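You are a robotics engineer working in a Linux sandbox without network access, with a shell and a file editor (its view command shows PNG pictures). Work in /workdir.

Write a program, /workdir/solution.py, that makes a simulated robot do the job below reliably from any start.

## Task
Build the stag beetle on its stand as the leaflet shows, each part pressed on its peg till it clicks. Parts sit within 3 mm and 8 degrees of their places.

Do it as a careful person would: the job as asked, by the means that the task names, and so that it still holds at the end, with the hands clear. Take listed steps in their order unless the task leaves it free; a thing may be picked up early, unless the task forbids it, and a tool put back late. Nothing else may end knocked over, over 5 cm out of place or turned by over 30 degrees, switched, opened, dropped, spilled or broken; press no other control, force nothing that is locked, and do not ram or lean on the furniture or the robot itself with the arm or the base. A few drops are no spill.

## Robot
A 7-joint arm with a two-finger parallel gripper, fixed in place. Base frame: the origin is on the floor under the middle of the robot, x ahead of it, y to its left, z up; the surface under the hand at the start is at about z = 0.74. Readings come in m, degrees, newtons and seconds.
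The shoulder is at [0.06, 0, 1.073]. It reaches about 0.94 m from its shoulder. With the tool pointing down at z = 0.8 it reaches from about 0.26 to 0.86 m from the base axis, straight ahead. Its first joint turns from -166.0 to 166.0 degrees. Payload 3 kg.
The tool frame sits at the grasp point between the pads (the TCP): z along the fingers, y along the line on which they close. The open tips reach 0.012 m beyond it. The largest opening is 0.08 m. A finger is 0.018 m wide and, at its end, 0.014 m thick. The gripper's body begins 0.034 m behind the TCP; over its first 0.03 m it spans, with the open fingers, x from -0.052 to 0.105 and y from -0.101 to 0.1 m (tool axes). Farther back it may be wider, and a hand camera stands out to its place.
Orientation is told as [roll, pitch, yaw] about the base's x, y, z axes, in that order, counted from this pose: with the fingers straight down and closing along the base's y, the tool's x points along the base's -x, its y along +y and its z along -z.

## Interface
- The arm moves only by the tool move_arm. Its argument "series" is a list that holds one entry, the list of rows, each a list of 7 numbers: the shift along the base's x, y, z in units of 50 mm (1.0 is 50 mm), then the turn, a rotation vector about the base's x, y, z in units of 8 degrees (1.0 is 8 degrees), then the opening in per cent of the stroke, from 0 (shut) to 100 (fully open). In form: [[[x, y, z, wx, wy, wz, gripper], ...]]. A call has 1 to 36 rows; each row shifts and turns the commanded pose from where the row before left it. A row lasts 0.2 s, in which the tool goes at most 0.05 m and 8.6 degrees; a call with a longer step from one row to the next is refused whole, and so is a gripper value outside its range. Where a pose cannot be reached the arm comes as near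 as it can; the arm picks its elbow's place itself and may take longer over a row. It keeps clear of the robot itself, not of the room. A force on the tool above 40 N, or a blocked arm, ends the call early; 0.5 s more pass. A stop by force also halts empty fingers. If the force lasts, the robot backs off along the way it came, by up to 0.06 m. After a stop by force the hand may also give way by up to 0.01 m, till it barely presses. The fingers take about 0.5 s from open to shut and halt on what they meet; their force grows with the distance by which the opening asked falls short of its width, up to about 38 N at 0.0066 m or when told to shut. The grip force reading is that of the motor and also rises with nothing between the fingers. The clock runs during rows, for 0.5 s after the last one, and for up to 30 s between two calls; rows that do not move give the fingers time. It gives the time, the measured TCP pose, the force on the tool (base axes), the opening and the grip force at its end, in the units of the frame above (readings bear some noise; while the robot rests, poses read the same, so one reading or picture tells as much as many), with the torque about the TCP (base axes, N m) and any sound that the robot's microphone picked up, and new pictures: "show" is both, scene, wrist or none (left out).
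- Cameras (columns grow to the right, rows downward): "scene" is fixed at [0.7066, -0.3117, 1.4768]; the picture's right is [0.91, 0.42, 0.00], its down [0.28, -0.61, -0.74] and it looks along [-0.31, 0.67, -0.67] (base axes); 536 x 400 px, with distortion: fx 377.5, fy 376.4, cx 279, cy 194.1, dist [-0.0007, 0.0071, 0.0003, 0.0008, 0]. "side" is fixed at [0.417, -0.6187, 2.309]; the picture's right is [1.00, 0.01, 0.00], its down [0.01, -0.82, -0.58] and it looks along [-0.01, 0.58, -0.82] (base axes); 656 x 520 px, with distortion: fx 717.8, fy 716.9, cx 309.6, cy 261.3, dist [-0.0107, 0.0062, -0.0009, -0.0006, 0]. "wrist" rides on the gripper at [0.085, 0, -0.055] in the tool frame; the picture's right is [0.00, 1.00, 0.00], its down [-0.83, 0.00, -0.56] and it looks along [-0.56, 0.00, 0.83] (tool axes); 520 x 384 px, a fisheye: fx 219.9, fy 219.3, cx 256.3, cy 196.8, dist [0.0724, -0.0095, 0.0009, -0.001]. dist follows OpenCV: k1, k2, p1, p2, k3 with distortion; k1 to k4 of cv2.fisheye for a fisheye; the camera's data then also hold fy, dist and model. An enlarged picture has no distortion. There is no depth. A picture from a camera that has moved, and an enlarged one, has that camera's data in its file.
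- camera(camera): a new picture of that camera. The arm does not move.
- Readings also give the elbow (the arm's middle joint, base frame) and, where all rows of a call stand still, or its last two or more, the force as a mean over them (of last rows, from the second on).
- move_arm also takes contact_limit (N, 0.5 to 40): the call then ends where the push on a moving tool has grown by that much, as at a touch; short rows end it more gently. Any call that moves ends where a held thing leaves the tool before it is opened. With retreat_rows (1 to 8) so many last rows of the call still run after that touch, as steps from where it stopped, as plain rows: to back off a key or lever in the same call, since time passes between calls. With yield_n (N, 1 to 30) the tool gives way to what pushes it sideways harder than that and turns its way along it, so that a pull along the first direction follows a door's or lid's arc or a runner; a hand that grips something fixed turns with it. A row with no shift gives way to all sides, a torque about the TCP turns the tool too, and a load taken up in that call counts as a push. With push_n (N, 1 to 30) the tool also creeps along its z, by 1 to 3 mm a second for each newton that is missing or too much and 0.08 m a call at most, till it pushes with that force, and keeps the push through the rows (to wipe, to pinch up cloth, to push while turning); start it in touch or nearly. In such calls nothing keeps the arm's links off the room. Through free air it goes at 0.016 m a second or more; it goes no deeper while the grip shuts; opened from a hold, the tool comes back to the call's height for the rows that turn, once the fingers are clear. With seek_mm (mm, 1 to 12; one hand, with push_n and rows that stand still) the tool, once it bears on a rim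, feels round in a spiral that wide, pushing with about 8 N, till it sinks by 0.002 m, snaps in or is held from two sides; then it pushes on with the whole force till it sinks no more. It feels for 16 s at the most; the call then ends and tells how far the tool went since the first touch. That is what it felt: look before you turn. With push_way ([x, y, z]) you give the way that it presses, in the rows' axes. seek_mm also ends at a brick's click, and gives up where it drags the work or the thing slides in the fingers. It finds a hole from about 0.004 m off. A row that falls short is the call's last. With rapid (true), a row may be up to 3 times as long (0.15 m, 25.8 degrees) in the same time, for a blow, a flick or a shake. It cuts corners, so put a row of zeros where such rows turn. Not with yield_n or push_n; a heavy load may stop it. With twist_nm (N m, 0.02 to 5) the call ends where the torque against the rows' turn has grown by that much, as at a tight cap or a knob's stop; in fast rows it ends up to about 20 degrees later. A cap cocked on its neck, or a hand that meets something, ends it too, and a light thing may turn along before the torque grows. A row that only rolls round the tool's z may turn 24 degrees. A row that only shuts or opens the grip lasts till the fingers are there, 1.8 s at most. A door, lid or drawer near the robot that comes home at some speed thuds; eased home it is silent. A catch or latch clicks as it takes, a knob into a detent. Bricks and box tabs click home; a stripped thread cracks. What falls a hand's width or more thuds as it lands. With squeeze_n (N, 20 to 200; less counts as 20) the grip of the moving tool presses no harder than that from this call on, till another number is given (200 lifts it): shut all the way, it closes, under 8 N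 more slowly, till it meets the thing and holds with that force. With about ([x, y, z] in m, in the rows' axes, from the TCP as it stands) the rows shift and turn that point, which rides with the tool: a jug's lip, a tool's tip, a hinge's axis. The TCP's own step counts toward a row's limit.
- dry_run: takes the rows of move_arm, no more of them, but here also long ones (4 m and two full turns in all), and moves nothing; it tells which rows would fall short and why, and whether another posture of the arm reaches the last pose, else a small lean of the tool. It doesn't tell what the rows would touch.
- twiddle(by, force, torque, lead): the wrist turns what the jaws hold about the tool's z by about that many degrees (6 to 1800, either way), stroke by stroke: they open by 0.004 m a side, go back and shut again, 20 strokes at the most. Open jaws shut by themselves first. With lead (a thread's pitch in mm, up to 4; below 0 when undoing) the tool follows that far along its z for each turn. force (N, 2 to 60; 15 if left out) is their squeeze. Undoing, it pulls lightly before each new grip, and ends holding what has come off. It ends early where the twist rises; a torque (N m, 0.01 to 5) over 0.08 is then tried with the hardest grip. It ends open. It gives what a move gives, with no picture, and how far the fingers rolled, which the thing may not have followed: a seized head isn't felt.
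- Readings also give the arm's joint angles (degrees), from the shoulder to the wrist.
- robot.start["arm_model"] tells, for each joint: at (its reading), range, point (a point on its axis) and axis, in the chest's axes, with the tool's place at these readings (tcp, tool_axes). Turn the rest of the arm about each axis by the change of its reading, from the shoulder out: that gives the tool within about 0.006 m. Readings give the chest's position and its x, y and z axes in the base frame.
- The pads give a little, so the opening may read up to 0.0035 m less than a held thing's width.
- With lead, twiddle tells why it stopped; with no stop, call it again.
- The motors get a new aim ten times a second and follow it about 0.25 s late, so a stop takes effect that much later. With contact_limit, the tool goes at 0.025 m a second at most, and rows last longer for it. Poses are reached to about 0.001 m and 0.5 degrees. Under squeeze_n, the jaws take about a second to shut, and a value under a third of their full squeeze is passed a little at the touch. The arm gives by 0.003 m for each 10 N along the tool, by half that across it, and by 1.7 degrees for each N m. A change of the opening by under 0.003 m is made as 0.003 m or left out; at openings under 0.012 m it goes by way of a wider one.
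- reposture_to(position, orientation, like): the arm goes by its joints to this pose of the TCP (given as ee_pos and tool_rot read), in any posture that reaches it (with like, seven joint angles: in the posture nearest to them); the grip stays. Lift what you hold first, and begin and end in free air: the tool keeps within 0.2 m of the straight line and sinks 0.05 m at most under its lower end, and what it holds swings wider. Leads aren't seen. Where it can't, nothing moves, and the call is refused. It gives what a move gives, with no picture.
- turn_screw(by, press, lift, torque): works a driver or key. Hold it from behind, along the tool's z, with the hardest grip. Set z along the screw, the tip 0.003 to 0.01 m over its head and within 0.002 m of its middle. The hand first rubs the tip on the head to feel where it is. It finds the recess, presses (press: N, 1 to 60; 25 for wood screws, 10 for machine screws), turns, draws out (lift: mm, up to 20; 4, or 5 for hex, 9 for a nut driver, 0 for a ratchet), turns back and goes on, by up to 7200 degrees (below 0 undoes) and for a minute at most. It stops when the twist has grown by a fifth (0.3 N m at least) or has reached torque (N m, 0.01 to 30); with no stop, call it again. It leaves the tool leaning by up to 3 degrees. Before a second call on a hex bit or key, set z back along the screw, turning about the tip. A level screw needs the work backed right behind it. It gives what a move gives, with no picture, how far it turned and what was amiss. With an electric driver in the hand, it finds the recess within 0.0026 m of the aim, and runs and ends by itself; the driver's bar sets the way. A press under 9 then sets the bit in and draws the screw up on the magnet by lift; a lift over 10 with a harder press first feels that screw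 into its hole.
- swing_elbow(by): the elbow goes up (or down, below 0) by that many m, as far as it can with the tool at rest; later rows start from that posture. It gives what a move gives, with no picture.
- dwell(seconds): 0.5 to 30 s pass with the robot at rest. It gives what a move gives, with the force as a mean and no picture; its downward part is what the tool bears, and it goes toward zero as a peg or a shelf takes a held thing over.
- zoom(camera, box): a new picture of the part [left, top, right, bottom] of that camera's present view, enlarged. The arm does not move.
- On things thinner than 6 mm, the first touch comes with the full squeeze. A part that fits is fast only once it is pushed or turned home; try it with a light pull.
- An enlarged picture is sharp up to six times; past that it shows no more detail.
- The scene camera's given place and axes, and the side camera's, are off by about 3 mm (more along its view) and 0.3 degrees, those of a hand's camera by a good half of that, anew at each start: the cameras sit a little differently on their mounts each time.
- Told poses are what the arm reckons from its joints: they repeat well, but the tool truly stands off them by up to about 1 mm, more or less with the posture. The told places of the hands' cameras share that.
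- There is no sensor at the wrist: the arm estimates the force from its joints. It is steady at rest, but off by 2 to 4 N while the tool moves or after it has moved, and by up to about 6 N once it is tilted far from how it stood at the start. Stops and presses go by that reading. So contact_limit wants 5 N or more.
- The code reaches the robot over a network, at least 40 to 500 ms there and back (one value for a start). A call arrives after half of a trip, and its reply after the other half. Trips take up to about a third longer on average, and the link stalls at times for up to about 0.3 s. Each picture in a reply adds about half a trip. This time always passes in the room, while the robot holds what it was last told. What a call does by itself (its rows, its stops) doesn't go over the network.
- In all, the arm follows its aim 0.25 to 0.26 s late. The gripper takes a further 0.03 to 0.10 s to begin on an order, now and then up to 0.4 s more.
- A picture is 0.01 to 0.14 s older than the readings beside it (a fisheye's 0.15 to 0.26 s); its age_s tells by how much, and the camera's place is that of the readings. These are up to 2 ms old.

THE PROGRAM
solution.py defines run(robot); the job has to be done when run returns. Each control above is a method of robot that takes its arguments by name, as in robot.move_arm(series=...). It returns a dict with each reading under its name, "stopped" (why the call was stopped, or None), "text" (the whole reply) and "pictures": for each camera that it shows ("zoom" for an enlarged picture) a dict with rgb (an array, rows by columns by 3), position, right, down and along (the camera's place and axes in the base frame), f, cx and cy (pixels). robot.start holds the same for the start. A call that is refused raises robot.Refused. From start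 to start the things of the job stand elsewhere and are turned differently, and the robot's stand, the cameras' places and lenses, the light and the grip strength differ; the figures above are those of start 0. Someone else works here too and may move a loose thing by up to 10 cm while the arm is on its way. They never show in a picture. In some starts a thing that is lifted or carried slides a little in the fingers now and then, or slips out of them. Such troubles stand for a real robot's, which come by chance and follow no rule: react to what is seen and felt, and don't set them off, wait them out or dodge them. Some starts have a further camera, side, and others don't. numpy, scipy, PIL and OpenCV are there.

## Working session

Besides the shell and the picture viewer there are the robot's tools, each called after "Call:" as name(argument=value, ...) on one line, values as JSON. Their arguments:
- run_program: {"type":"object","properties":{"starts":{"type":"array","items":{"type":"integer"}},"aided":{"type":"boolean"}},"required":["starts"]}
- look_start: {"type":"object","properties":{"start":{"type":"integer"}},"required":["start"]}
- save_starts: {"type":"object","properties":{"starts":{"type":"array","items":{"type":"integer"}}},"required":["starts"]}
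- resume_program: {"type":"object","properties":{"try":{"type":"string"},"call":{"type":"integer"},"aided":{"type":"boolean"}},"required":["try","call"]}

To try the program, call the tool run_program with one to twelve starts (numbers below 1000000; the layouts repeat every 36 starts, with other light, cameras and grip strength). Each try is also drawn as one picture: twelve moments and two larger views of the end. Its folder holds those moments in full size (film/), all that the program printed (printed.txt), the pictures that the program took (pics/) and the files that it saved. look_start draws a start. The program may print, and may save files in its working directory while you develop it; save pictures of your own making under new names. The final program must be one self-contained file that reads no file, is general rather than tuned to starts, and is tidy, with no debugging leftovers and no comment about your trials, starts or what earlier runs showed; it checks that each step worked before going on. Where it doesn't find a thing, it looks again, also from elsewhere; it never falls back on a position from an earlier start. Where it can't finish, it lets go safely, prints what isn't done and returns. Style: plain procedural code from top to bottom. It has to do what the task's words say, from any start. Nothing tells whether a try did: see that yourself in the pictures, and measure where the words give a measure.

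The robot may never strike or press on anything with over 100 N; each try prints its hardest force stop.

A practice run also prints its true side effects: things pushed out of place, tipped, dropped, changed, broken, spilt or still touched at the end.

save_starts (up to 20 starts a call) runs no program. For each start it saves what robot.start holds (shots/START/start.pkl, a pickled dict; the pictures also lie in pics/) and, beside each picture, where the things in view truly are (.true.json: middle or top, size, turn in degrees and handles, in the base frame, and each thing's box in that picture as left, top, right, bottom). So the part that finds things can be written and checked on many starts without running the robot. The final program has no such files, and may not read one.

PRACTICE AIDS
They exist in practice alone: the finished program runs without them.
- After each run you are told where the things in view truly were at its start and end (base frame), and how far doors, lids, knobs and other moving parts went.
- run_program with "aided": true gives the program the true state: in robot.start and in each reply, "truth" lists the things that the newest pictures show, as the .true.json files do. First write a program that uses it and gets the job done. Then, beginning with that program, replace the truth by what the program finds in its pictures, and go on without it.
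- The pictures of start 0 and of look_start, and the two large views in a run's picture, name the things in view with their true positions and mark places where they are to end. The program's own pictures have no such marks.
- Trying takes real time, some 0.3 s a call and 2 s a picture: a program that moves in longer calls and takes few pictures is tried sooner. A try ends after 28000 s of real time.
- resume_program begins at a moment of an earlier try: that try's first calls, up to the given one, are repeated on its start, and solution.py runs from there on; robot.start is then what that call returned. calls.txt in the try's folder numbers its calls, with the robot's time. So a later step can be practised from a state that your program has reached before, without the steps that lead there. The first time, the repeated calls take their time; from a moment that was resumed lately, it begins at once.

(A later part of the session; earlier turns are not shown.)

```bash
cd /workdir; cat src/c_see.py src/d_arm.py
```

```text
# ---------------------------------------------------------------- cameras

def view_of(picture):
    """A picture with its camera's told pose, and a softened copy in which edges are sought."""
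    view = dict(picture)
    u, _, v = np.linalg.svd(np.array([picture["right"], picture["down"], picture["along"]]).T)
    view["pose"] = pose(*np.array(picture["position"]) * 1000)
    view["pose"][:3, :3] = u @ v
    view["soft"] = np.sqrt(cv2.GaussianBlur(picture["rgb"].astype(np.float32), (0, 0), 0.8) + 25)
    return view


def project(view, points):
    q = apply(inverse(view["pose"]), points)
    if view.get("model") == "fisheye":
        r = np.hypot(q[..., 0], q[..., 1]) + 1e-9
        a = np.arctan2(r, q[..., 2])
        scale = a * np.polyval(list(view["dist"])[3::-1] + [1], a * a) / r
    else:
        scale = 1 / np.maximum(q[..., 2], 1)
    return q[..., :2] * (scale * view["f"])[..., None] + (view["cx"], view["cy"])


def rays(view, pixels):
    way = np.c_[(pixels - (view["cx"], view["cy"])) / view["f"], np.ones(len(pixels))]
    return way / np.linalg.norm(way, axis=1, keepdims=True) @ view["pose"][:3, :3].T


def in_picture(view, pixels, border=0):
    return ((pixels >= border) & (pixels < np.array(view["rgb"].shape[1::-1]) - 1 - border)).all(-1)


def sample(image, pixels):
    pixels = pixels.astype(np.float32)
    return cv2.remap(image, pixels[..., 0], pixels[..., 1], cv2.INTER_LINEAR, borderMode=cv2.BORDER_REPLICATE)


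def plane_grid(xs, ys, z=0.0):
    x, y = np.meshgrid(xs, ys)
    return np.stack([x, y, np.full(x.shape, z)], -1)


def top_view(view, points):
    """The picture's colours at a grid of points, and where the picture covers them."""
    pixels = project(view, points)
    return sample(view["rgb"], pixels).astype(np.float32), in_picture(view, pixels)


def find_mat(pictures):
    """The pose of the pale mat with wood around it: x along the table, y towards the wall."""
    x, y = np.meshgrid(np.arange(-480, 481, 6), np.arange(-186, 241, 6))
    inner = (abs(x) < 420) & (abs(y) < 150)
    rim = inner & ((abs(x) > 390) | (abs(y) > 120))
    strips = ((abs(x) > 436) & (abs(x) < 452) & (abs(y) < 160)) | ((y < -164) & (y > -178))
    back = (y > 166) & ((abs(x) > 240) | (y < 178))
    pattern = (strips / strips.sum() + back / back.sum() - rim / rim.sum() - inner / inner.sum()).astype(np.float32)
    views = [view_of(pictures[name]) for name in ("scene", "wrist")]
    grid = plane_grid(np.arange(-1000, 1000, 6), np.arange(100, 1050, 6))
    best = (-np.inf, None)
    for yaw in range(-200, 21, 2):
        frame = pose(0, 0, TABLE, yaw)
        points, total = apply(frame, grid), 0
        for view in views:
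            rgb, seen = top_view(view, points)
            way = points - view["pose"][:3, 3]
            seen &= way @ view["pose"][:3, 2] > 0.35 * np.linalg.norm(way, axis=-1)
            if seen.any():
                warm = np.log((rgb[..., 0] + 10) / (rgb[..., 2] + 10))
                wood = np.clip((warm - np.percentile(warm[seen], 25)) / 0.5, 0, 1)
                total = total + cv2.matchTemplate(np.where(seen, wood - 0.3, 0).astype(np.float32), pattern,
                                                  cv2.TM_CCORR)
        if np.ndim(total):
            _, score, _, (u, v) = cv2.minMaxLoc(total)
            if score > best[0]:
                best = (score, frame @ pose(*grid[v, u] + (480, 186, 0)))
    return best[1]


# ---------------------------------------------------------------- fitting shapes to pictures
# A scene is a list of (shape name, pose).

# Log of red over green, log of green over blue and log brightness, against the mat; then the hue's tolerance.
PAINTS = {"black": (0.09, 0.01, -1.0, 0.1), "brown": (0.19, 0.05, -0.75, 0.07), "rust": (0.42, 0.11, -0.85, 0.11),
          "wood": (0.26, 0.3, -0.3, 0.07), "amber": (0.25, 0.48, -0.22, 0.1), "yellow": (0.17, 0.56, -0.1, 0.14),
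          "red": (0.78, 0.04, -0.55, 0.2), "blue": (-0.22, -0.43, -0.45, 0.17), "green": (-0.43, 0.4, -0.65, 0.18),
          "white": (0.08, 0.02, -0.1, 0.1), "label": (0.15, 0.5, -0.1, 0.16)}
BRIGHTNESS = {"": -0.15, **{colour: paint[2] for colour, paint in PAINTS.items()}}


def first_hit(view, pixels, scene):
    """The distance to the nearest solid behind each pixel, and that solid's colour."""
    depth, colours = np.full(len(pixels), np.inf), np.full(len(pixels), "", "U6")
    ways = rays(view, pixels)
    for name, T in scene:
        eye, way = apply(inverse(T), view["pose"][:3, 3]), ways @ T[:3, :3]
        for s in SHAPES[name]:
            off = s["middle"] - eye
            near = np.flatnonzero(off @ off - (way @ off) ** 2 < s["radius"] ** 2)
            if len(near):
                slope = way[near] @ s["planes"][:, :3].T + 1e-12
                reach = -(s["planes"][:, :3] @ eye + s["planes"][:, 3]) / slope
                enter = np.where(slope < 0, reach, 0).max(1)
                hit = (enter < np.where(slope > 0, reach, np.inf).min(1)) & (enter < depth[near])
                depth[near[hit]], colours[near[hit]] = enter[hit], s["colour"]
    return depth, colours


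def outline(view, name, T, others=(), step=3.0):
    """Points of the shape where the picture should show an edge, its normals, and if it gets brighter along them."""
    points, normals, colours = [], [], []
    for s in SHAPES[name]:
        pixels = project(view, apply(T, s["corners"]))
        a = cv2.convexHull(pixels.astype(np.float32), returnPoints=False)[:, 0]
        b = np.roll(a, -1)
        side = pixels[b] - pixels[a]
        length = np.linalg.norm(side, axis=1) + 1e-9
        ends = np.cumsum(length)
        along = np.arange(step / 2, min(ends[-1], 6000), step)
        k = np.searchsorted(ends, along)
        share = (1 - (ends[k] - along) / length[k])[:, None]
        points.append(s["corners"][a[k]] * (1 - share) + s["corners"][b[k]] * share)
        normals.append(side[k, ::-1] * (1, -1) / length[k, None])
        colours += [s["colour"]] * len(k)
    points, normals, colours = np.vstack(points), np.vstack(normals), np.array(colours)
    placed = apply(T, points)
    pixels, distance = project(view, placed), np.linalg.norm(placed - view["pose"][:3, 3], axis=1)
    depth, beyond = first_hit(view, pixels + normals * (0.4 * view["f"] / distance)[:, None], [(name, T), *others])
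    keep = (depth > distance - 1.5) & (beyond != colours) & (colours != "wood") & in_picture(view, pixels, 4)
    rise = np.array([BRIGHTNESS.get(b, np.nan) - BRIGHTNESS.get(a, np.nan) for a, b in zip(colours, beyond)])
    return points[keep], normals[keep], 1 * (rise[keep] > 0.42) - (rise[keep] < -0.42)


def edge_strength(view, pixels, normals, rises, offsets):
    """The colour step across each outline point's normal, at offsets half a pixel apart."""
    if not len(pixels):
        return np.zeros((0, len(offsets)))
    offsets = np.r_[offsets[0] - 0.5, offsets, offsets[-1] + 0.5]
    line = pixels[:, None] + normals[:, None] * offsets[None, :, None]
    aside = (normals[:, ::-1] * (1.5, -1.5))[:, None]
    profile = (sample(view["soft"], line) + sample(view["soft"], line + aside) + sample(view["soft"], line - aside)) / 3
    step = profile[:, 2:] - profile[:, :-2]
    return np.linalg.norm(step, axis=2) * (step.sum(2) * rises[:, None] >= 0)


def nearest_edges(view, name, T, others, radius):
    """Outline points, their normals, the pixels of the edges near them, and whether there is one."""
    points, normals, rises = outline(view, name, T, others)
    pixels = project(view, apply(T, points))
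    offsets = np.arange(-radius - 0.5, radius + 0.6, 0.5)
    strength = edge_strength(view, pixels, normals, rises, offsets)
    k = np.clip((strength * np.exp(-0.8 * (offsets / radius) ** 2)).argmax(1), 1, len(offsets) - 2)
    rows = np.arange(len(k))
    for _ in range(2):
        k = np.clip(k + np.argmax([strength[rows, k + d] for d in (-1, 0, 1)], axis=0) - 1, 1, len(offsets) - 2)
    before, peak, after = (strength[rows, k + d] for d in (-1, 0, 1))
    offset = offsets[k] + 0.5 * np.clip(0.5 * (before - after) / np.minimum(before - 2 * peak + after, -1e-6), -1, 1)
    return points, normals, pixels + normals * offset[:, None], (peak >= np.maximum(before, after)) & (peak > 0.25)


def rough_alignment(setup, spread):
    """Tries many values of the unknowns, each up to its spread from zero, for the most outline on edges."""
    x = np.zeros(len(spread))
    outlines = [outline(*item, 5.0) for item in setup(x)]

    def offsets(x):
        return np.concatenate([(project(view, apply(T, points)) * normals).sum(1)
                               for (view, _, T, _), (points, normals, _) in zip(setup(x), outlines)])

    slopes = np.stack([(offsets(d) - offsets(x)) / 1e-3 for d in 1e-3 * np.eye(len(x))], 1)
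    if not len(slopes):
        return x
    reach = int(np.clip(np.percentile(abs(slopes) @ spread, 90), 3, 70))
    strength = np.vstack([edge_strength(view, project(view, apply(T, points)), normals, rises,
                                        np.arange(-reach, reach + 0.1, 0.5))
                          for (view, _, T, _), (points, normals, rises) in zip(setup(x), outlines)])
    chance = np.random.default_rng(0)
    for scale in (1, 0.4, 0.15):
        votes = ndimage.gaussian_filter1d(strength / (strength + 2), 0.16 * reach * scale)
        tries = x + chance.uniform(-scale, scale, (1500, len(x))) * spread
        k = np.clip(2 * (tries @ slopes.T + reach) + 0.5, 0, 4 * reach).astype(int)
        x = tries[votes[np.arange(len(votes)), k].sum(1).argmax()]
    return x


def align(setup, spread, radii, search=None):
    """Finds the unknowns, each about its spread from zero, that put the outlines on the edges.

    setup(unknowns) gives a list of (view, shape name, pose, other things in the scene).
    """
    spread = np.asarray(spread, float)
    x = rough_alignment(setup, np.asarray(search, float)) if search else np.zeros(len(spread))
    for radius in radii:
        matches = [nearest_edges(*item, radius) for item in setup(x)]

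        def misses(x):
            return np.concatenate([((project(view, apply(T, points)) - edges) * normals).sum(1)[ok]
                                   for (view, _, T, _), (points, normals, edges, ok) in zip(setup(x), matches)])

        miss = misses(x)
        slopes = np.stack([(misses(x + d) - miss) / 1e-3 for d in 1e-3 * np.eye(len(x))], 1)
        step = np.zeros(len(x))
        for softness in (0.6, 0.4, 0.3, 0.3):
            weight = 1 / (1 + ((miss + slopes @ step) / (softness * radius)) ** 2) ** 2 / radius ** 2
            step = -np.linalg.solve(slopes.T @ (slopes * weight[:, None]) + np.diag(spread ** -2),
                                    slopes.T @ (weight * miss) + x / spread ** 2)
        x = x + step
    return x


# ---------------------------------------------------------------- reach and room

TABLE = 740.0
SHOULDER = np.array([60.0, 0.0, 1073.0])
UPPER_ARM, FOREARM = 326.6, 392.8

# Boxes in the tool frame, as (x0, x1, y0, y1, z0, z1).
HAND = [(-19, 19, -101, 101, -70, -34), (-25, 25, -104, 104, -125, -70), (-33, 33, -90, 90, -145, -98),
        (-33, 33, -55, 55, -100, -70), (-52, -19, -17, 17, -80, -36), (72, 110, -14, 14, -85, -47),
        (25, 75, -6, 6, -100, -62), (-46, 46, -22, 22, -280, -100), (-22, 22, -46, 46, -280, -100),
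        (-37, 37, -37, 37, -280, -100)]


def posture(T):
    """The wrist's centre, its distance from the shoulder, and the last joint's angle, with the elbow up."""
    flange, down = apply(T, (0, 0, -207)), T[:3, 2]
    forearm = flange - SHOULDER
    for _ in range(3):
        out = forearm - (forearm @ down) * down
        out /= np.linalg.norm(out)
        wrist = flange - 88 * out
        span = np.linalg.norm(wrist - SHOULDER)
        line = (wrist - SHOULDER) / span
        up = np.array([0, 0, 1.0]) - line[2] * line
        bend = np.arccos(np.clip((FOREARM ** 2 + span ** 2 - UPPER_ARM ** 2) / (2 * FOREARM * span), -1, 1)) - 0.21
        forearm = np.cos(bend) * line - np.sin(bend) * up / np.linalg.norm(up)
    return wrist, span, wrap(np.degrees(np.arctan2(out @ T[:3, 1], -out @ T[:3, 0])) + 45) - 45


def reachable(T):
    _, span, last_joint = posture(T)
    return 250 < span < 706 and -198 < last_joint < 108


def box_gap(points, box):
    """The least distance of the points from a box; below zero where one is inside."""
    if not len(points):
        return np.inf
    low, high = np.array(box[0::2]), np.array(box[1::2])
    out = np.maximum(low - points, points - high)
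    gap = out.max(1)
    close = gap < gap.min() * 1.5
    return gap.min() if gap.min() <= 0 else np.linalg.norm(np.maximum(out[close], 0), axis=1).min()


def box_corners(boxes):
    return np.array([(x, y, z) for b in boxes for x in b[0:2] for y in b[2:4] for z in b[4:6]], float)


HAND_CORNERS = box_corners(HAND)


def finger_boxes(narrowest, widest):
    """The room that the fingers take between two openings."""
    a, b = narrowest / 2, widest / 2
    right = [(-9, 9, a, b + 14, -6, 12), (-10, 10, a, b + 20, -14, -6), (-11, 11, a, b + 26, -34, -14)]
    return right + [(x0, x1, -y1, -y0, z0, z1) for x0, x1, y0, y1, z0, z1 in right]


def things_as_points(job, without=()):
    return np.vstack([np.zeros((0, 3))] + [apply(T, SURFACES[name]) for name, T in job["poses"].items()
                                           if name not in without])


def obstacles(job, without=()):
    return np.vstack([things_as_points(job, without), job["room"]])


def near(points, middle, radius):
    return points[(abs(points[:, 0] - middle[0]) < radius) & (abs(points[:, 1] - middle[1]) < radius)]


def hand_gap(job, T, points):
    """How far the hand and the wrist keep from the points, the wall and the table."""
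    mat, wrist = job["mat"], posture(T)[0]
    corners = apply(T, HAND_CORNERS)
    points = points[points[:, 2] > min(corners[:, 2].min() - 25, wrist[2] - 90)]
    local = apply(inverse(T), near(points, apply(T, (0, 0, -120)), 230))
    local = local[(abs(local[:, :2]) < 135).all(1) & (local[:, 2] < -5) & (local[:, 2] > -310)]
    return min(min(box_gap(local, box) for box in HAND),
               np.linalg.norm((near(points, wrist, 140) - wrist) * (1, 1, 1.5), axis=1).min(initial=140) - 105,
               job["wall"] - apply(inverse(mat), corners)[:, 1].max(),
               job["wall"] - apply(inverse(mat), wrist)[1] - 105,
               corners[:, 2].min() - mat[2, 3] + 3)


def boxes_gap(job, T, boxes, points):
    """How far boxes in the tool frame keep from the points and the wall."""
    corners = apply(T, box_corners(boxes))
    points = points[((points > corners.min(0) - 20) & (points < corners.max(0) + 20)).all(1)]
    local = apply(inverse(T), points)
    return min(20, *(box_gap(local, box) for box in boxes),
               job["wall"] - apply(inverse(job["mat"]), corners)[:, 1].max())


# ---------------------------------------------------------------- moving

def note(job, reply):
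    T = pose(*np.array(reply["ee_pos"]) * 1000)
    T[:3, :3] = Rotation.from_euler("xyz", reply["tool_rot"], degrees=True).as_matrix()
    job["tool"], job["width"] = T @ DOWN, reply["grip_width"] * 1000
    job["force"] = np.array(reply.get("mean force", reply["wrist_force"]))


def between(A, B, step=40.0):
    """Poses from A to B, turning the way that the last joint allows."""
    ends = []
    for T in (A, B):
        upright = T @ DOWN
        yaw = yaw_of(upright)
        turned = np.degrees(np.arctan2(T[1, 3], T[0, 3] - SHOULDER[0])) - posture(T)[2]
        ends.append(np.r_[T[:3, 3], turned + wrap(yaw - turned), rotation_of(upright @ pose(yaw=-yaw))])
    a, b = ends
    n = int(np.ceil(max(np.linalg.norm((b - a)[:3]) / step, np.linalg.norm((b - a)[3:]) / 7.5, 1)))
    return [twist(v[:3], v[4:]) @ pose(yaw=v[3]) @ DOWN for v in np.linspace(a, b, n + 1)[1:]]


def move(job, targets, opening=None, rest=0, step=40.0, **options):
    """Goes through the poses and rests some rows. Tells whether nothing stopped the arm."""
    if opening is not None:
        job["opening"] = float(np.clip(opening, 0, 80))
    path = [job["aim"]]
    for target in targets:
        path += between(path[-1], target, step)
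    path += path[-1:] * rest
    rows = [[*map(float, (b - a)[:3, 3] / 50), *map(float, rotation_of(b @ inverse(a)) / 8), job["opening"] / 0.8]
            for a, b in zip(path, path[1:])]
    job["clicked"] = False
    for first in range(0, len(rows), 36):
        reply = job["robot"].move_arm(series=[rows[first:first + 36]], **options)
        note(job, reply)
        job["clicked"] |= "snap" in str(reply.get("heard", ""))
        if reply["stopped"] or "out of reach" in reply["text"]:
            job["aim"] = job["tool"]
            return False
    job["aim"] = path[-1]
    return True


def travel(job, target, opening=None, rest=2):
    """Goes to a pose by the shortest of a few routes that keeps clear of everything."""
    points = np.vstack([things_as_points(job, [job["held"]])[::4], job["room"]])
    boxes = finger_boxes(0, max(job["width"], opening or 0))
    if job["held"]:
        load = apply(job["in hand"], SURFACES[job["held"]])
        boxes.append(np.c_[load.min(0), load.max(0)].ravel())

    def gap(T):
        return min(hand_gap(job, T, points), boxes_gap(job, T, boxes, points)) if posture(T)[1] < 712 else -1

    def inwards(T, height, inset):
        x, y, z = apply(inverse(job["mat"]), T[:3, 3])
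        place = (np.clip(x, inset - 520, 520 - inset), min(y, 220 - inset), max(z, height))
        return pose(*apply(job["mat"], place) - T[:3, 3]) @ T

    needed = min(15, 0.8 * gap(job["aim"]), 0.8 * gap(target))
    best = (-np.inf, None)
    for height, inset in ((0, 0), (110, 0), (110, 130), (130, 220), (200, 130), (200, 260), (300, 260)):
        route = [inwards(T, height, inset) for T in (job["aim"], target)] + [target] if height else [target]
        least = np.inf
        for T in [T for a, b in zip([job["aim"]] + route, route) for T in between(a, b, 25)]:
            least = min(least, gap(T))
            if least <= best[0]:
                break
        if least > best[0]:
            best = (least, route)
        if least >= needed:
            break
    return best[0] > min(2, needed) and move(job, best[1], opening, rest)


def wrist_view(job, T):
    return {**job["lens"], "pose": T @ job["mount"]}


def disc(middle, radius):
    ring = np.radians(np.arange(0, 360, 30))
    return middle + radius * np.c_[np.cos(ring), np.sin(ring), 0 * ring]


def photograph(job, points):
    """An enlarged picture from the hand's camera of the part of its view that holds the points."""
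    pixels = project(wrist_view(job, job["tool"]), points)
    size = np.array(job["lens"]["rgb"].shape[1::-1])
    middle, half = (pixels.max(0) + pixels.min(0)) / 2, np.clip(np.ptp(pixels, axis=0) / 2, 44, 160)
    middle = np.clip(middle, 44, size - 44)
    box = np.r_[np.maximum(middle - half, 0), np.minimum(middle + half, size)]
    view = view_of(job["robot"].zoom(camera="wrist", box=[int(v) for v in box])["pictures"]["zoom"])
    view["pose"] = view["pose"] @ job["correction"]
    view["fingers"] = [("finger", job["tool"] @ pose(yaw=yaw) @ pose(y=job["width"] / 2)) for yaw in (0, 180)]
    expose(view, job["cast"])
    return view


def look_at(job, point, radius, distance, yaw=None, slant=0.0):
    """Photographs a disc around a point from as near to straight above as there is room for."""
    mat = job["mat"]
    yaw = yaw_of(job["aim"] @ DOWN) if yaw is None else yaw
    inward = np.r_[SHOULDER[:2] - point[:2], 0]
    sides = [inward / np.linalg.norm(inward), -mat[:3, 1]]
    half_angle = np.degrees(np.arctan(radius / distance))
    choices = []
    for turn in range(-180, 180, 20):
        for lean in (-10, 0, 10, 18, 26):
            T = hand_pose(0, 0, 0, yaw + turn, lean)
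            eye = (T @ job["mount"])[:3, 3]
            for off in (0, 10, 20, 30, 40):
                for side in sides[:1 + (off > 0)]:
                    way = side * np.tan(np.radians(off)) + (0, 0, 1)
                    way = way - pose(yaw=yaw + turn)[:3, 0] * np.tan(np.radians(slant))
                    way /= np.linalg.norm(way)
                    x, y, z = -way @ (T @ job["mount"])[:3, :3]
                    if -46 + half_angle < np.degrees(np.arctan2(y, z)) < 13 - half_angle * 0.7 and abs(x) < 0.5:
                        cost = off + 0.12 * abs(turn) + 0.1 * abs(lean) + 10 * np.hypot(x, y)
                        choices.append((cost, pose(*point + way * distance - eye) @ T))
    points = np.vstack([things_as_points(job, [job["held"]])[::4], job["room"]])
    tries = 0
    for _, T in sorted(choices, key=lambda c: c[0]):
        if (reachable(T) and hand_gap(job, T, points) > 20
                and boxes_gap(job, T, finger_boxes(0, 80), points) > 12):
            if travel(job, T):
                return photograph(job, disc(point, radius))
            tries += 1
            if tries == 4:
                break
    return None
```

```bash
cd /workdir; cat src/e_find.py src/f_survey.py
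```

```text
# ---------------------------------------------------------------- recognising parts

# The darkness of the words STAG BEETLE, in cells 1 mm wide and 2 mm high.
LETTERING = ["26353447351482115433411265461472332732332562447100273230",
             "26762149113568149113311176472482401934100560038000193400",
             "34363148225117526435611175373472242832411561047224273240"]


def tones(rgb, white):
    r, g, b = np.moveaxis(np.log(rgb / white + 0.08), -1, 0)
    return np.stack([r - g, g - b, (r + g + b) / 3], -1)


def expose(view, cast):
    """Notes the colour that the mat has in this picture, going by the mat and the wood in it."""
    rgb = cv2.resize(view["rgb"], None, fx=0.2, fy=0.2, interpolation=cv2.INTER_AREA).reshape(-1, 3)
    view["white"] = cast * np.percentile(rgb.mean(1), 80)
    for _ in range(2):
        t = tones(rgb, view["white"])
        level = np.r_[t[(abs(t[:, :2]) < 0.045).all(1), 2] - 0.08,
                      t[(abs(t[:, :2] - PAINTS["wood"][:2]) < 0.07).all(1), 2] + 0.28]
        if len(level) > 100:
            view["white"] = view["white"] * np.exp(np.percentile(level, 60))


def likeness(t, colour):
    hue_a, hue_b, light, tolerance = PAINTS[colour]
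    hue = ((t[..., 0] - hue_a) ** 2 + (t[..., 1] - hue_b) ** 2) / tolerance ** 2
    alike = np.exp(-0.5 * hue - 0.5 * (np.maximum(abs(t[..., 2] - light) - 0.2, 0) / 0.25) ** 2)
    glare = 0.8 * (t[..., 2] > 0.17) if colour == "label" else 0
    return np.maximum(alike, glare)


def middle_of(name):
    return (SURFACES[name].max(0) + SURFACES[name].min(0)) / 2


def radius_of(name):
    return np.linalg.norm(SURFACES[name] - middle_of(name), axis=1).max()


def painted_points(view, name, T, others=()):
    """For each colour of the shape, pixels well inside its visible patches."""
    pixels = project(view, apply(T, SURFACES[name]))
    low, high = pixels.min(0).clip(0, 2000), pixels.max(0).clip(1, 2000)
    step = max(np.sqrt(np.prod(high - low)) / 90, 0.5)
    grid = plane_grid(np.arange(low[0], high[0] + step, step), np.arange(low[1], high[1] + step, step))[..., :2]
    depth, colours = first_hit(view, grid.reshape(-1, 2), [(name, T)])
    colours[first_hit(view, grid.reshape(-1, 2), others)[0] < depth] = ""
    patches = {}
    for colour in sorted(set(colours) & set(PAINTS)):
        patch = (colours.reshape(grid.shape[:2]) == colour) & in_picture(view, grid)
        inside = grid[cv2.erode(patch.astype(np.uint8), np.ones((3, 3)), borderValue=0) > 0]
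        if len(inside) > 3:
            patches[colour] = inside
    return patches


def edge_share(view, name, T, others=()):
    """The share of the outline that lies on edges, and the length of outline in view, in mm."""
    scale = view["f"] / np.linalg.norm(apply(T, middle_of(name)) - view["pose"][:3, 3])
    slack = max(0.55 * scale, 1.0)
    points, _, edges, ok = nearest_edges(view, name, T, others, np.ceil(2 * slack))
    miss = np.linalg.norm(project(view, apply(T, points)) - edges, axis=1)
    return (ok * np.exp(-0.5 * (miss / slack) ** 2)).sum() / max(len(ok), 1), 3 * len(ok) / scale


def agreement(view, name, T, others=()):
    """How well the picture shows the shape at this pose, from 0 to 1."""
    paint = [likeness(tones(sample(view["rgb"], pixels[None, ::len(pixels) // 500 + 1]), view["white"]), colour).mean()
             for colour, pixels in painted_points(view, name, T, others).items()]
    if not paint:
        return 0.0
    return edge_share(view, name, T, others)[0] * np.sqrt(np.mean(np.minimum(np.array(paint) / 0.6, 1)))


def settle(views, name, T, others=(), reach=7.0):
    """Fits the place and the turn of a shape that lies flat, from a pose up to the reach off."""
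    middle = pose(*middle_of(name))

    def moved(x):
        return T @ middle @ pose(x[0], x[1], 0, x[2]) @ inverse(middle)

    spread = (reach, reach, reach * 40 / radius_of(name))
    return moved(align(lambda x: [(v, name, moved(x), [*others, *v["fingers"]]) for v in views],
                       spread, (4, 3, 2), spread))


def template(name):
    """The top view as marks: (channel, weight, x, y), where a channel is a colour or an edge's direction."""
    middle = middle_of(name)
    view = {"pose": pose(*middle + (0, 0, 1000)) @ DOWN, "f": 2000.0, "cx": 300, "cy": 300,
            "rgb": np.zeros((600, 600, 3))}
    points, normals, _ = outline(view, name, np.eye(4))
    picked = np.linspace(0, len(points) - 1, 44).astype(int)
    marks = [(np.degrees(np.arctan2(ny, -nx)), 0.5 / 44, *(p - middle)[:2])
             for p, (nx, ny) in zip(points[picked], normals[picked])]
    patches = painted_points(view, name, np.eye(4))
    for colour, pixels in patches.items():
        n = int(np.clip(np.sqrt(len(pixels)) / 2, 6, 18))
        picked = np.random.default_rng(0).choice(len(pixels), n)
        marks += [(colour, 0.5 / len(patches) / n, (300 - u) / 2, (v - 300) / 2) for u, v in pixels[picked]]
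    return marks


def channels(view, points):
    """Maps of each colour's likeness and each edge direction, at every second point of a 1 mm grid."""
    rgb, seen = top_view(view, points)
    seen &= ~np.isfinite(first_hit(view, project(view, points[::4, ::4]).reshape(-1, 2), view["fingers"])[0]).reshape(
        points[::4, ::4].shape[:2]).repeat(4, 0).repeat(4, 1)[:len(seen), :seen.shape[1]]
    t = tones(cv2.GaussianBlur(rgb, (0, 0), 0.7), view["white"]).astype(np.float32)
    maps = {colour: cv2.dilate(likeness(t, colour) * seen, np.ones((3, 3))) for colour in PAINTS}
    gx, gy = (cv2.Sobel(t * np.float32([1.5, 1.5, 1]), -1, *d) / 8 for d in ((1, 0), (0, 1)))
    xx, yy, xy = (gx * gx).sum(-1), (gy * gy).sum(-1), (gx * gy).sum(-1)
    strength, direction = np.clip(np.sqrt(xx + yy) / 0.08 - 0.2, 0, 1) * seen, np.arctan2(2 * xy, xx - yy)
    for k in range(12):
        fits = np.exp(6 * (np.cos(direction - np.radians(30 * k)) - 1))
        maps[k] = cv2.dilate((strength * fits).astype(np.float32), np.ones((4, 4)))
    return {key: np.pad((image[::2, ::2] * 255).astype(np.uint16), 90) for key, image in maps.items()}


def candidates(view, mat, templates):
    """For each name, the few (score, pose) at which its top view fits the picture best."""
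    height, width = view["rgb"].shape[:2]
    way, eye = rays(view, np.array([(0, 0), (width, 0), (0, height), (width, height)])), view["pose"][:3, 3]
    ground = apply(inverse(mat), eye + way * ((mat[2, 3] - eye[2]) / np.minimum(way[:, 2], -0.3))[:, None])[:, :2]
    low, high = np.maximum(ground.min(0), (-680, -230)), np.minimum(ground.max(0), (680, 280))
    found, maps = {name: [] for name in templates}, {}
    if (high - low < 20).any():
        return found
    for name, marks in templates.items():
        level = {"stand": 37, "name plate": 12}.get(name, 18 if name in MIDDLE_PARTS else 7)
        grid = plane_grid(np.arange(low[0], high[0]), np.arange(low[1], high[1]), level)
        if level not in maps:
            maps[level] = channels(view, apply(mat, grid))
        grid = grid[::2, ::2]
        rows, columns = grid.shape[:2]
        peaks = []
        for yaw in range(0, 360, 5 if radius_of(name) > 45 else 8):
            total = np.zeros((rows, columns), np.uint16)
            spots = 90 + np.round(apply(pose(yaw=yaw), [(*m[2:], 0) for m in marks]) / 2).astype(int)
            for (key, weight, _, _), (u, v, _) in zip(marks, spots):
                key = key if key in PAINTS else round((key + yaw) / 15) % 12
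                total += maps[level][key][v:v + rows, u:u + columns] * round(weight * 220)
            for _ in range(2):
                _, score, _, (u, v) = cv2.minMaxLoc(total)
                peaks.append((score / 255 / 220, *grid[v, u, :2], yaw))
                cv2.circle(total, (u, v), 10, 0, -1)
        kept = []
        for peak in sorted(peaks, reverse=True):
            if len(kept) < 4 and all(np.hypot(*np.subtract(peak, k)[1:3]) > 15 or abs(wrap(peak[3] - k[3])) > 25
                                     for k in kept):
                kept.append(peak)
        found[name] = [(score, mat @ pose(x, y, 0, yaw) @ pose(*-middle_of(name)[:2])) for score, x, y, yaw in kept]
    return found


def lettering_match(view, T):
    """How well the name plate's words read the right way up at this pose, from -1 to 1."""
    label = top_view(view, apply(T, plane_grid(np.arange(-30, 30, 0.25), np.arange(5, -5, -0.25), 15)))[0]
    words = np.array([[int(c) for c in row] for row in LETTERING], np.float32).repeat(8, 0).repeat(4, 1)
    return cv2.matchTemplate(cv2.GaussianBlur(-label.sum(-1), (0, 0), 1.5), words, cv2.TM_CCOEFF_NORMED).max()


def overlap(name, T, other, U):
    """Whether two things would lie in the same place."""
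    if np.linalg.norm(apply(T, middle_of(name)) - apply(U, middle_of(other))) > radius_of(name) + radius_of(other):
        return False
    a, b = ({*map(tuple, apply(V, SURFACES[n])[:, :2] // 3)} for n, V in ((name, T), (other, U)))
    return len(a & b) > 0.4 * min(len(a), len(b))


def recognise(views, mat, names, known):
    """The poses of those named things that the pictures show, apart from where the known things lie."""
    rough, templates = {name: [] for name in names}, {name: template(name) for name in names}
    for view in views:
        for name, found in candidates(view, mat, templates).items():
            rough[name] += [(score, T, view) for score, T in found]
    rated = []
    for name in names:
        free = [c for c in rough[name] if not any(overlap(name, c[1], *thing) for thing in known.items())]
        for _, T, view in sorted(free, key=lambda c: -c[0])[:8]:
            T = settle([view], name, T)
            if name == "name plate":
                T = max(T, T @ pose(yaw=180), key=lambda U: lettering_match(view, U))
            rated.append((agreement(view, name, T, view["fingers"]), name, T))
    poses = {}
    for score, name, T in sorted(rated, key=lambda r: -r[0]):
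        if score > 0.45 and name not in poses and not any(overlap(name, T, *thing) for thing in poses.items()):
            poses[name] = T
    return poses


# ---------------------------------------------------------------- getting to know the table

WALL = 268.0


def leaflet(xs, foot):
    """Points on a tent-shaped leaflet whose front foot runs through the (xs, foot) of the mat's frame."""
    heights = np.arange(0, 301, 8)
    front = [(x, y + 0.145 * z, z) for x, y in zip(xs[::2], foot[::2]) for z in heights]
    ends = [(xs[k], y, z) for k in (0, -1) for z in heights for y in np.arange(foot[k] + 0.145 * z, WALL, 8)]
    return np.array(front + ends)


def begin(robot):
    """The job's state, with a cautious guess of the room that holds until the room is measured."""
    job = {"robot": robot, "poses": {}, "fitted": [], "held": None, "correction": np.eye(4), "cast": np.ones(3),
           "opening": 80.0, "wall": WALL - 18, "mat": find_mat(robot.start["pictures"])}
    shape_stand([])
    note(job, robot.start)
    job["aim"] = job["tool"]
    job["lens"] = view_of(robot.start["pictures"]["wrist"])
    job["mount"] = inverse(job["tool"]) @ job["lens"]["pose"]
    xs = np.arange(-800, 801, 8)
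    beside = plane_grid(np.r_[-700:-470:20, 480:701:20], np.arange(-160, 200, 20), 200).reshape(-1, 3)
    job["room"] = apply(job["mat"], np.vstack([leaflet(xs, 0 * xs + 155), beside]))
    return job


def overview(job):
    """Pictures from high above all along the table, and of each end from two more places."""
    mat, views, ends = job["mat"], [], []
    side = np.sign(apply(inverse(mat), job["tool"][:3, 3])[0]) or 1
    for x in side * np.array([510, 350, 180, 0, -180, -350, -510]):
        view = look_at(job, apply(mat, (x, 35, 0)), 235, 400, yaw_of(mat) + 180)
        views += [view] if view else []
        if view and abs(x) > 500:
            ends.append([view])
            for shift in ((0, -75, 0), (-np.sign(x) * 65, 35, 0)):
                if travel(job, pose(*mat[:3, :3] @ shift) @ job["aim"]):
                    ends[-1].append(photograph(job, disc(apply(mat, (1.05 * x, -10, 30)), 175)))
    return views, ends


def colour_cast(views, mat):
    """The mat's hue under this light."""
    grid = apply(mat, plane_grid(np.arange(-410, 411, 5), np.arange(-140, 141, 5)))
    colours = np.vstack([rgb[seen & (rgb.max(-1) < 250)] for rgb, seen in (top_view(view, grid) for view in views)])
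    return np.median(colours / (colours.mean(1, keepdims=True) + 1e-6), axis=0)


def calibrate(job):
    """Finds how the camera really sits on the hand, and the table's height, from pictures of the bare stand."""
    stand = job["poses"]["stand"]
    views = [look_at(job, apply(stand, (0, 30, DECK)), 55, 190, yaw_of(stand) + turn, slant)
             for turn, slant in ((160, 32), (90, 0), (90, 38), (20, 32))]
    views = [view for view in views if view]
    if len(views) < 3:
        return False
    stand = settle(views, "stand", stand, reach=8)

    def setup(x):
        return [({**view, "pose": view["pose"] @ twist(x[:3], x[3:6])}, "stand", stand @ pose(*x[6:]), view["fingers"])
                for view in views]

    x = align(setup, (2, 2, 3, 0.2, 0.2, 0.2, 4, 4, 1, 2), (24, 18, 14, 10, 7, 5, 3, 2, 2))
    if min(edge_share(*item)[0] for item in setup(x)) < 0.5:
        return False
    job["correction"] = job["correction"] @ twist(x[:3], x[3:6])
    job["poses"]["stand"] = stand @ pose(*x[6:])
    job["mat"][2, 3] = job["poses"]["stand"][2, 3]
    return True


def back_strip(views, mat, xs, ys):
    """Where some picture shows bare wood behind the mat, and where all of them show paper."""
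    grid = apply(mat, plane_grid(xs, ys))
    wood = np.zeros(grid.shape[:2], bool)
    paper = ~wood
    for view in views:
        rgb, seen = top_view(view, grid)
        t = tones(rgb, view["white"])
        warm = (t[..., 0] > 0.14) & (t[..., 1] > 0.15)
        wood |= seen & warm
        paper &= ~seen | (~warm & (t[..., 2] > -0.8))
    return wood, paper


def find_wall(job, views):
    """Squares the mat's frame up with the line along which the wood ends."""
    xs, ys = np.r_[-530:-250:4, 250:530:4], np.arange(220, 300)
    wood = cv2.erode(back_strip(views, job["mat"], xs, ys)[0].astype(np.uint8), np.ones((9, 1)), anchor=(0, 8))
    edge = (wood * ys[:, None]).max(0)
    found = abs(edge - WALL) < 25
    if min(found[xs < 0].sum(), found[xs > 0].sum()) > 15:
        slope, middle = theilslopes(edge[found], xs[found], method="joint")[:2]
        job["mat"] = job["mat"] @ pose(0, middle - WALL, 0, np.degrees(slope))
        job["wall"] = WALL - 2


def find_leaflets(views, mat):
    """Points on the leaflets that stand behind the mat."""
    xs, ys = np.arange(-720, 721, 4), np.arange(163, WALL)
    paper = back_strip(views, mat, xs, ys)[1]
    paper[-1] = True
    foot = ndimage.median_filter(ys[paper.argmax(0)], 3)
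    standing = ndimage.binary_closing(foot < WALL - 25, np.ones(9))
    runs = ndimage.label(ndimage.binary_opening(standing, np.ones(22)) | (abs(xs) < 170) | (abs(xs) > 640))[0]
    points = []
    for run, in ndimage.find_objects(runs):
        x, y = xs[run], foot[run]
        slope = np.clip(theilslopes(y, x)[0], -0.07, 0.07) if x[0] < 0 < x[-1] else 0
        x_wider = np.arange(x[0] - 4, x[-1] + 5, 4)
        points.append(leaflet(x_wider, min(np.percentile(y - slope * x, 25), 200) - 3 + slope * x_wider))
    return apply(mat, np.vstack(points))


def edge_points(view, others, table):
    """The places of the picture's edges, found by matching it with the others height by height."""
    pixels = plane_grid(*(np.arange(0, n, 2) for n in view["rgb"].shape[1::-1]))[..., :2]
    way, eye = rays(view, pixels.reshape(-1, 2)).reshape(*pixels.shape[:2], 3), view["pose"][:3, 3]
    corners, heights = ([0, 0, -1, -1], [0, -1, 0, -1]), np.arange(-8, 190, 2.0)

    def detail(image):
        return image - cv2.blur(image, (5, 5))

    def product(a, b):
        return cv2.blur((a * b).sum(-1), (5, 5))

    own = detail(sample(view["soft"], pixels))
    scores = np.zeros((len(heights), *pixels.shape[:2]), np.float32)
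    for score, z in zip(scores, heights):
        plane = eye + way[corners] * ((table + z - eye[2]) / way[corners][:, 2:])
        for other in others:
            warp = cv2.getPerspectiveTransform(np.float32(project(other, plane)), np.float32(pixels[corners] / 2))
            theirs = detail(cv2.warpPerspective(other["soft"], warp, pixels.shape[1::-1]))
            score += 2 * product(own, theirs) / (product(own, own) + product(theirs, theirs) + 0.05) / len(others)
    best, z = scores.max(0), heights[scores.argmax(0)]
    rival = np.where(abs(heights[:, None, None] - z) > 12, scores, -1).max(0)
    sure = (best > 0.6) & (best > rival + 0.08) & ((own * own).sum(-1) > 0.7 * product(own, own)) & (z > 6)
    return eye + way[sure] * ((table + z[sure] - eye[2]) / way[sure][:, 2])[:, None]


def find_neighbours(job, views):
    """Points on the things that stand beside the mat, filled in down to the table."""
    mat, parts = job["mat"], KDTree(things_as_points(job)[:, :2])
    clouds = [edge_points(view, [v for v in views if v is not view], mat[2, 3]) for view in views]
    points = np.vstack(clouds)
    seen_by = sum(KDTree(cloud).query(points)[0] < 5 for cloud in clouds)
    x, y, _ = apply(inverse(mat), points).T
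    points = points[(seen_by > 1) & (abs(x) > 440) & (abs(y) < 170) & (parts.query(points[:, :2])[0] > 7)]
    tops = np.unique((points / 3).round() * 3, axis=0)
    columns = np.vstack([(tops / (3, 3, 9) - (0, 0, drop)).round() * (3, 3, 9) for drop in range(1, 21)])
    return np.vstack([tops, np.unique(columns[columns[:, 2] > mat[2, 3]], axis=0)])


def survey(job):
    """Finds the stand, the parts and what surrounds them. Tells whether the stand is there."""
    views, ends = overview(job)
    if not views:
        return False
    everything = views + [view for end in ends for view in end[1:]]
    job["cast"] = colour_cast(views, job["mat"])
    for view in everything:
        expose(view, job["cast"])
    job["poses"] = recognise(views, job["mat"], ["stand"], {})
    told = inverse(job["correction"])
    if not job["poses"] or not calibrate(job):
        return False
    for view in everything:
        view["pose"] = view["pose"] @ told @ job["correction"]
    find_wall(job, views)
    job["poses"].update(recognise(views, job["mat"], ORDER, job["poses"]))
    job["room"] = np.vstack([find_leaflets(views, job["mat"])]
                            + [find_neighbours(job, end) for end in ends if len(end) > 1])
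    return True
```

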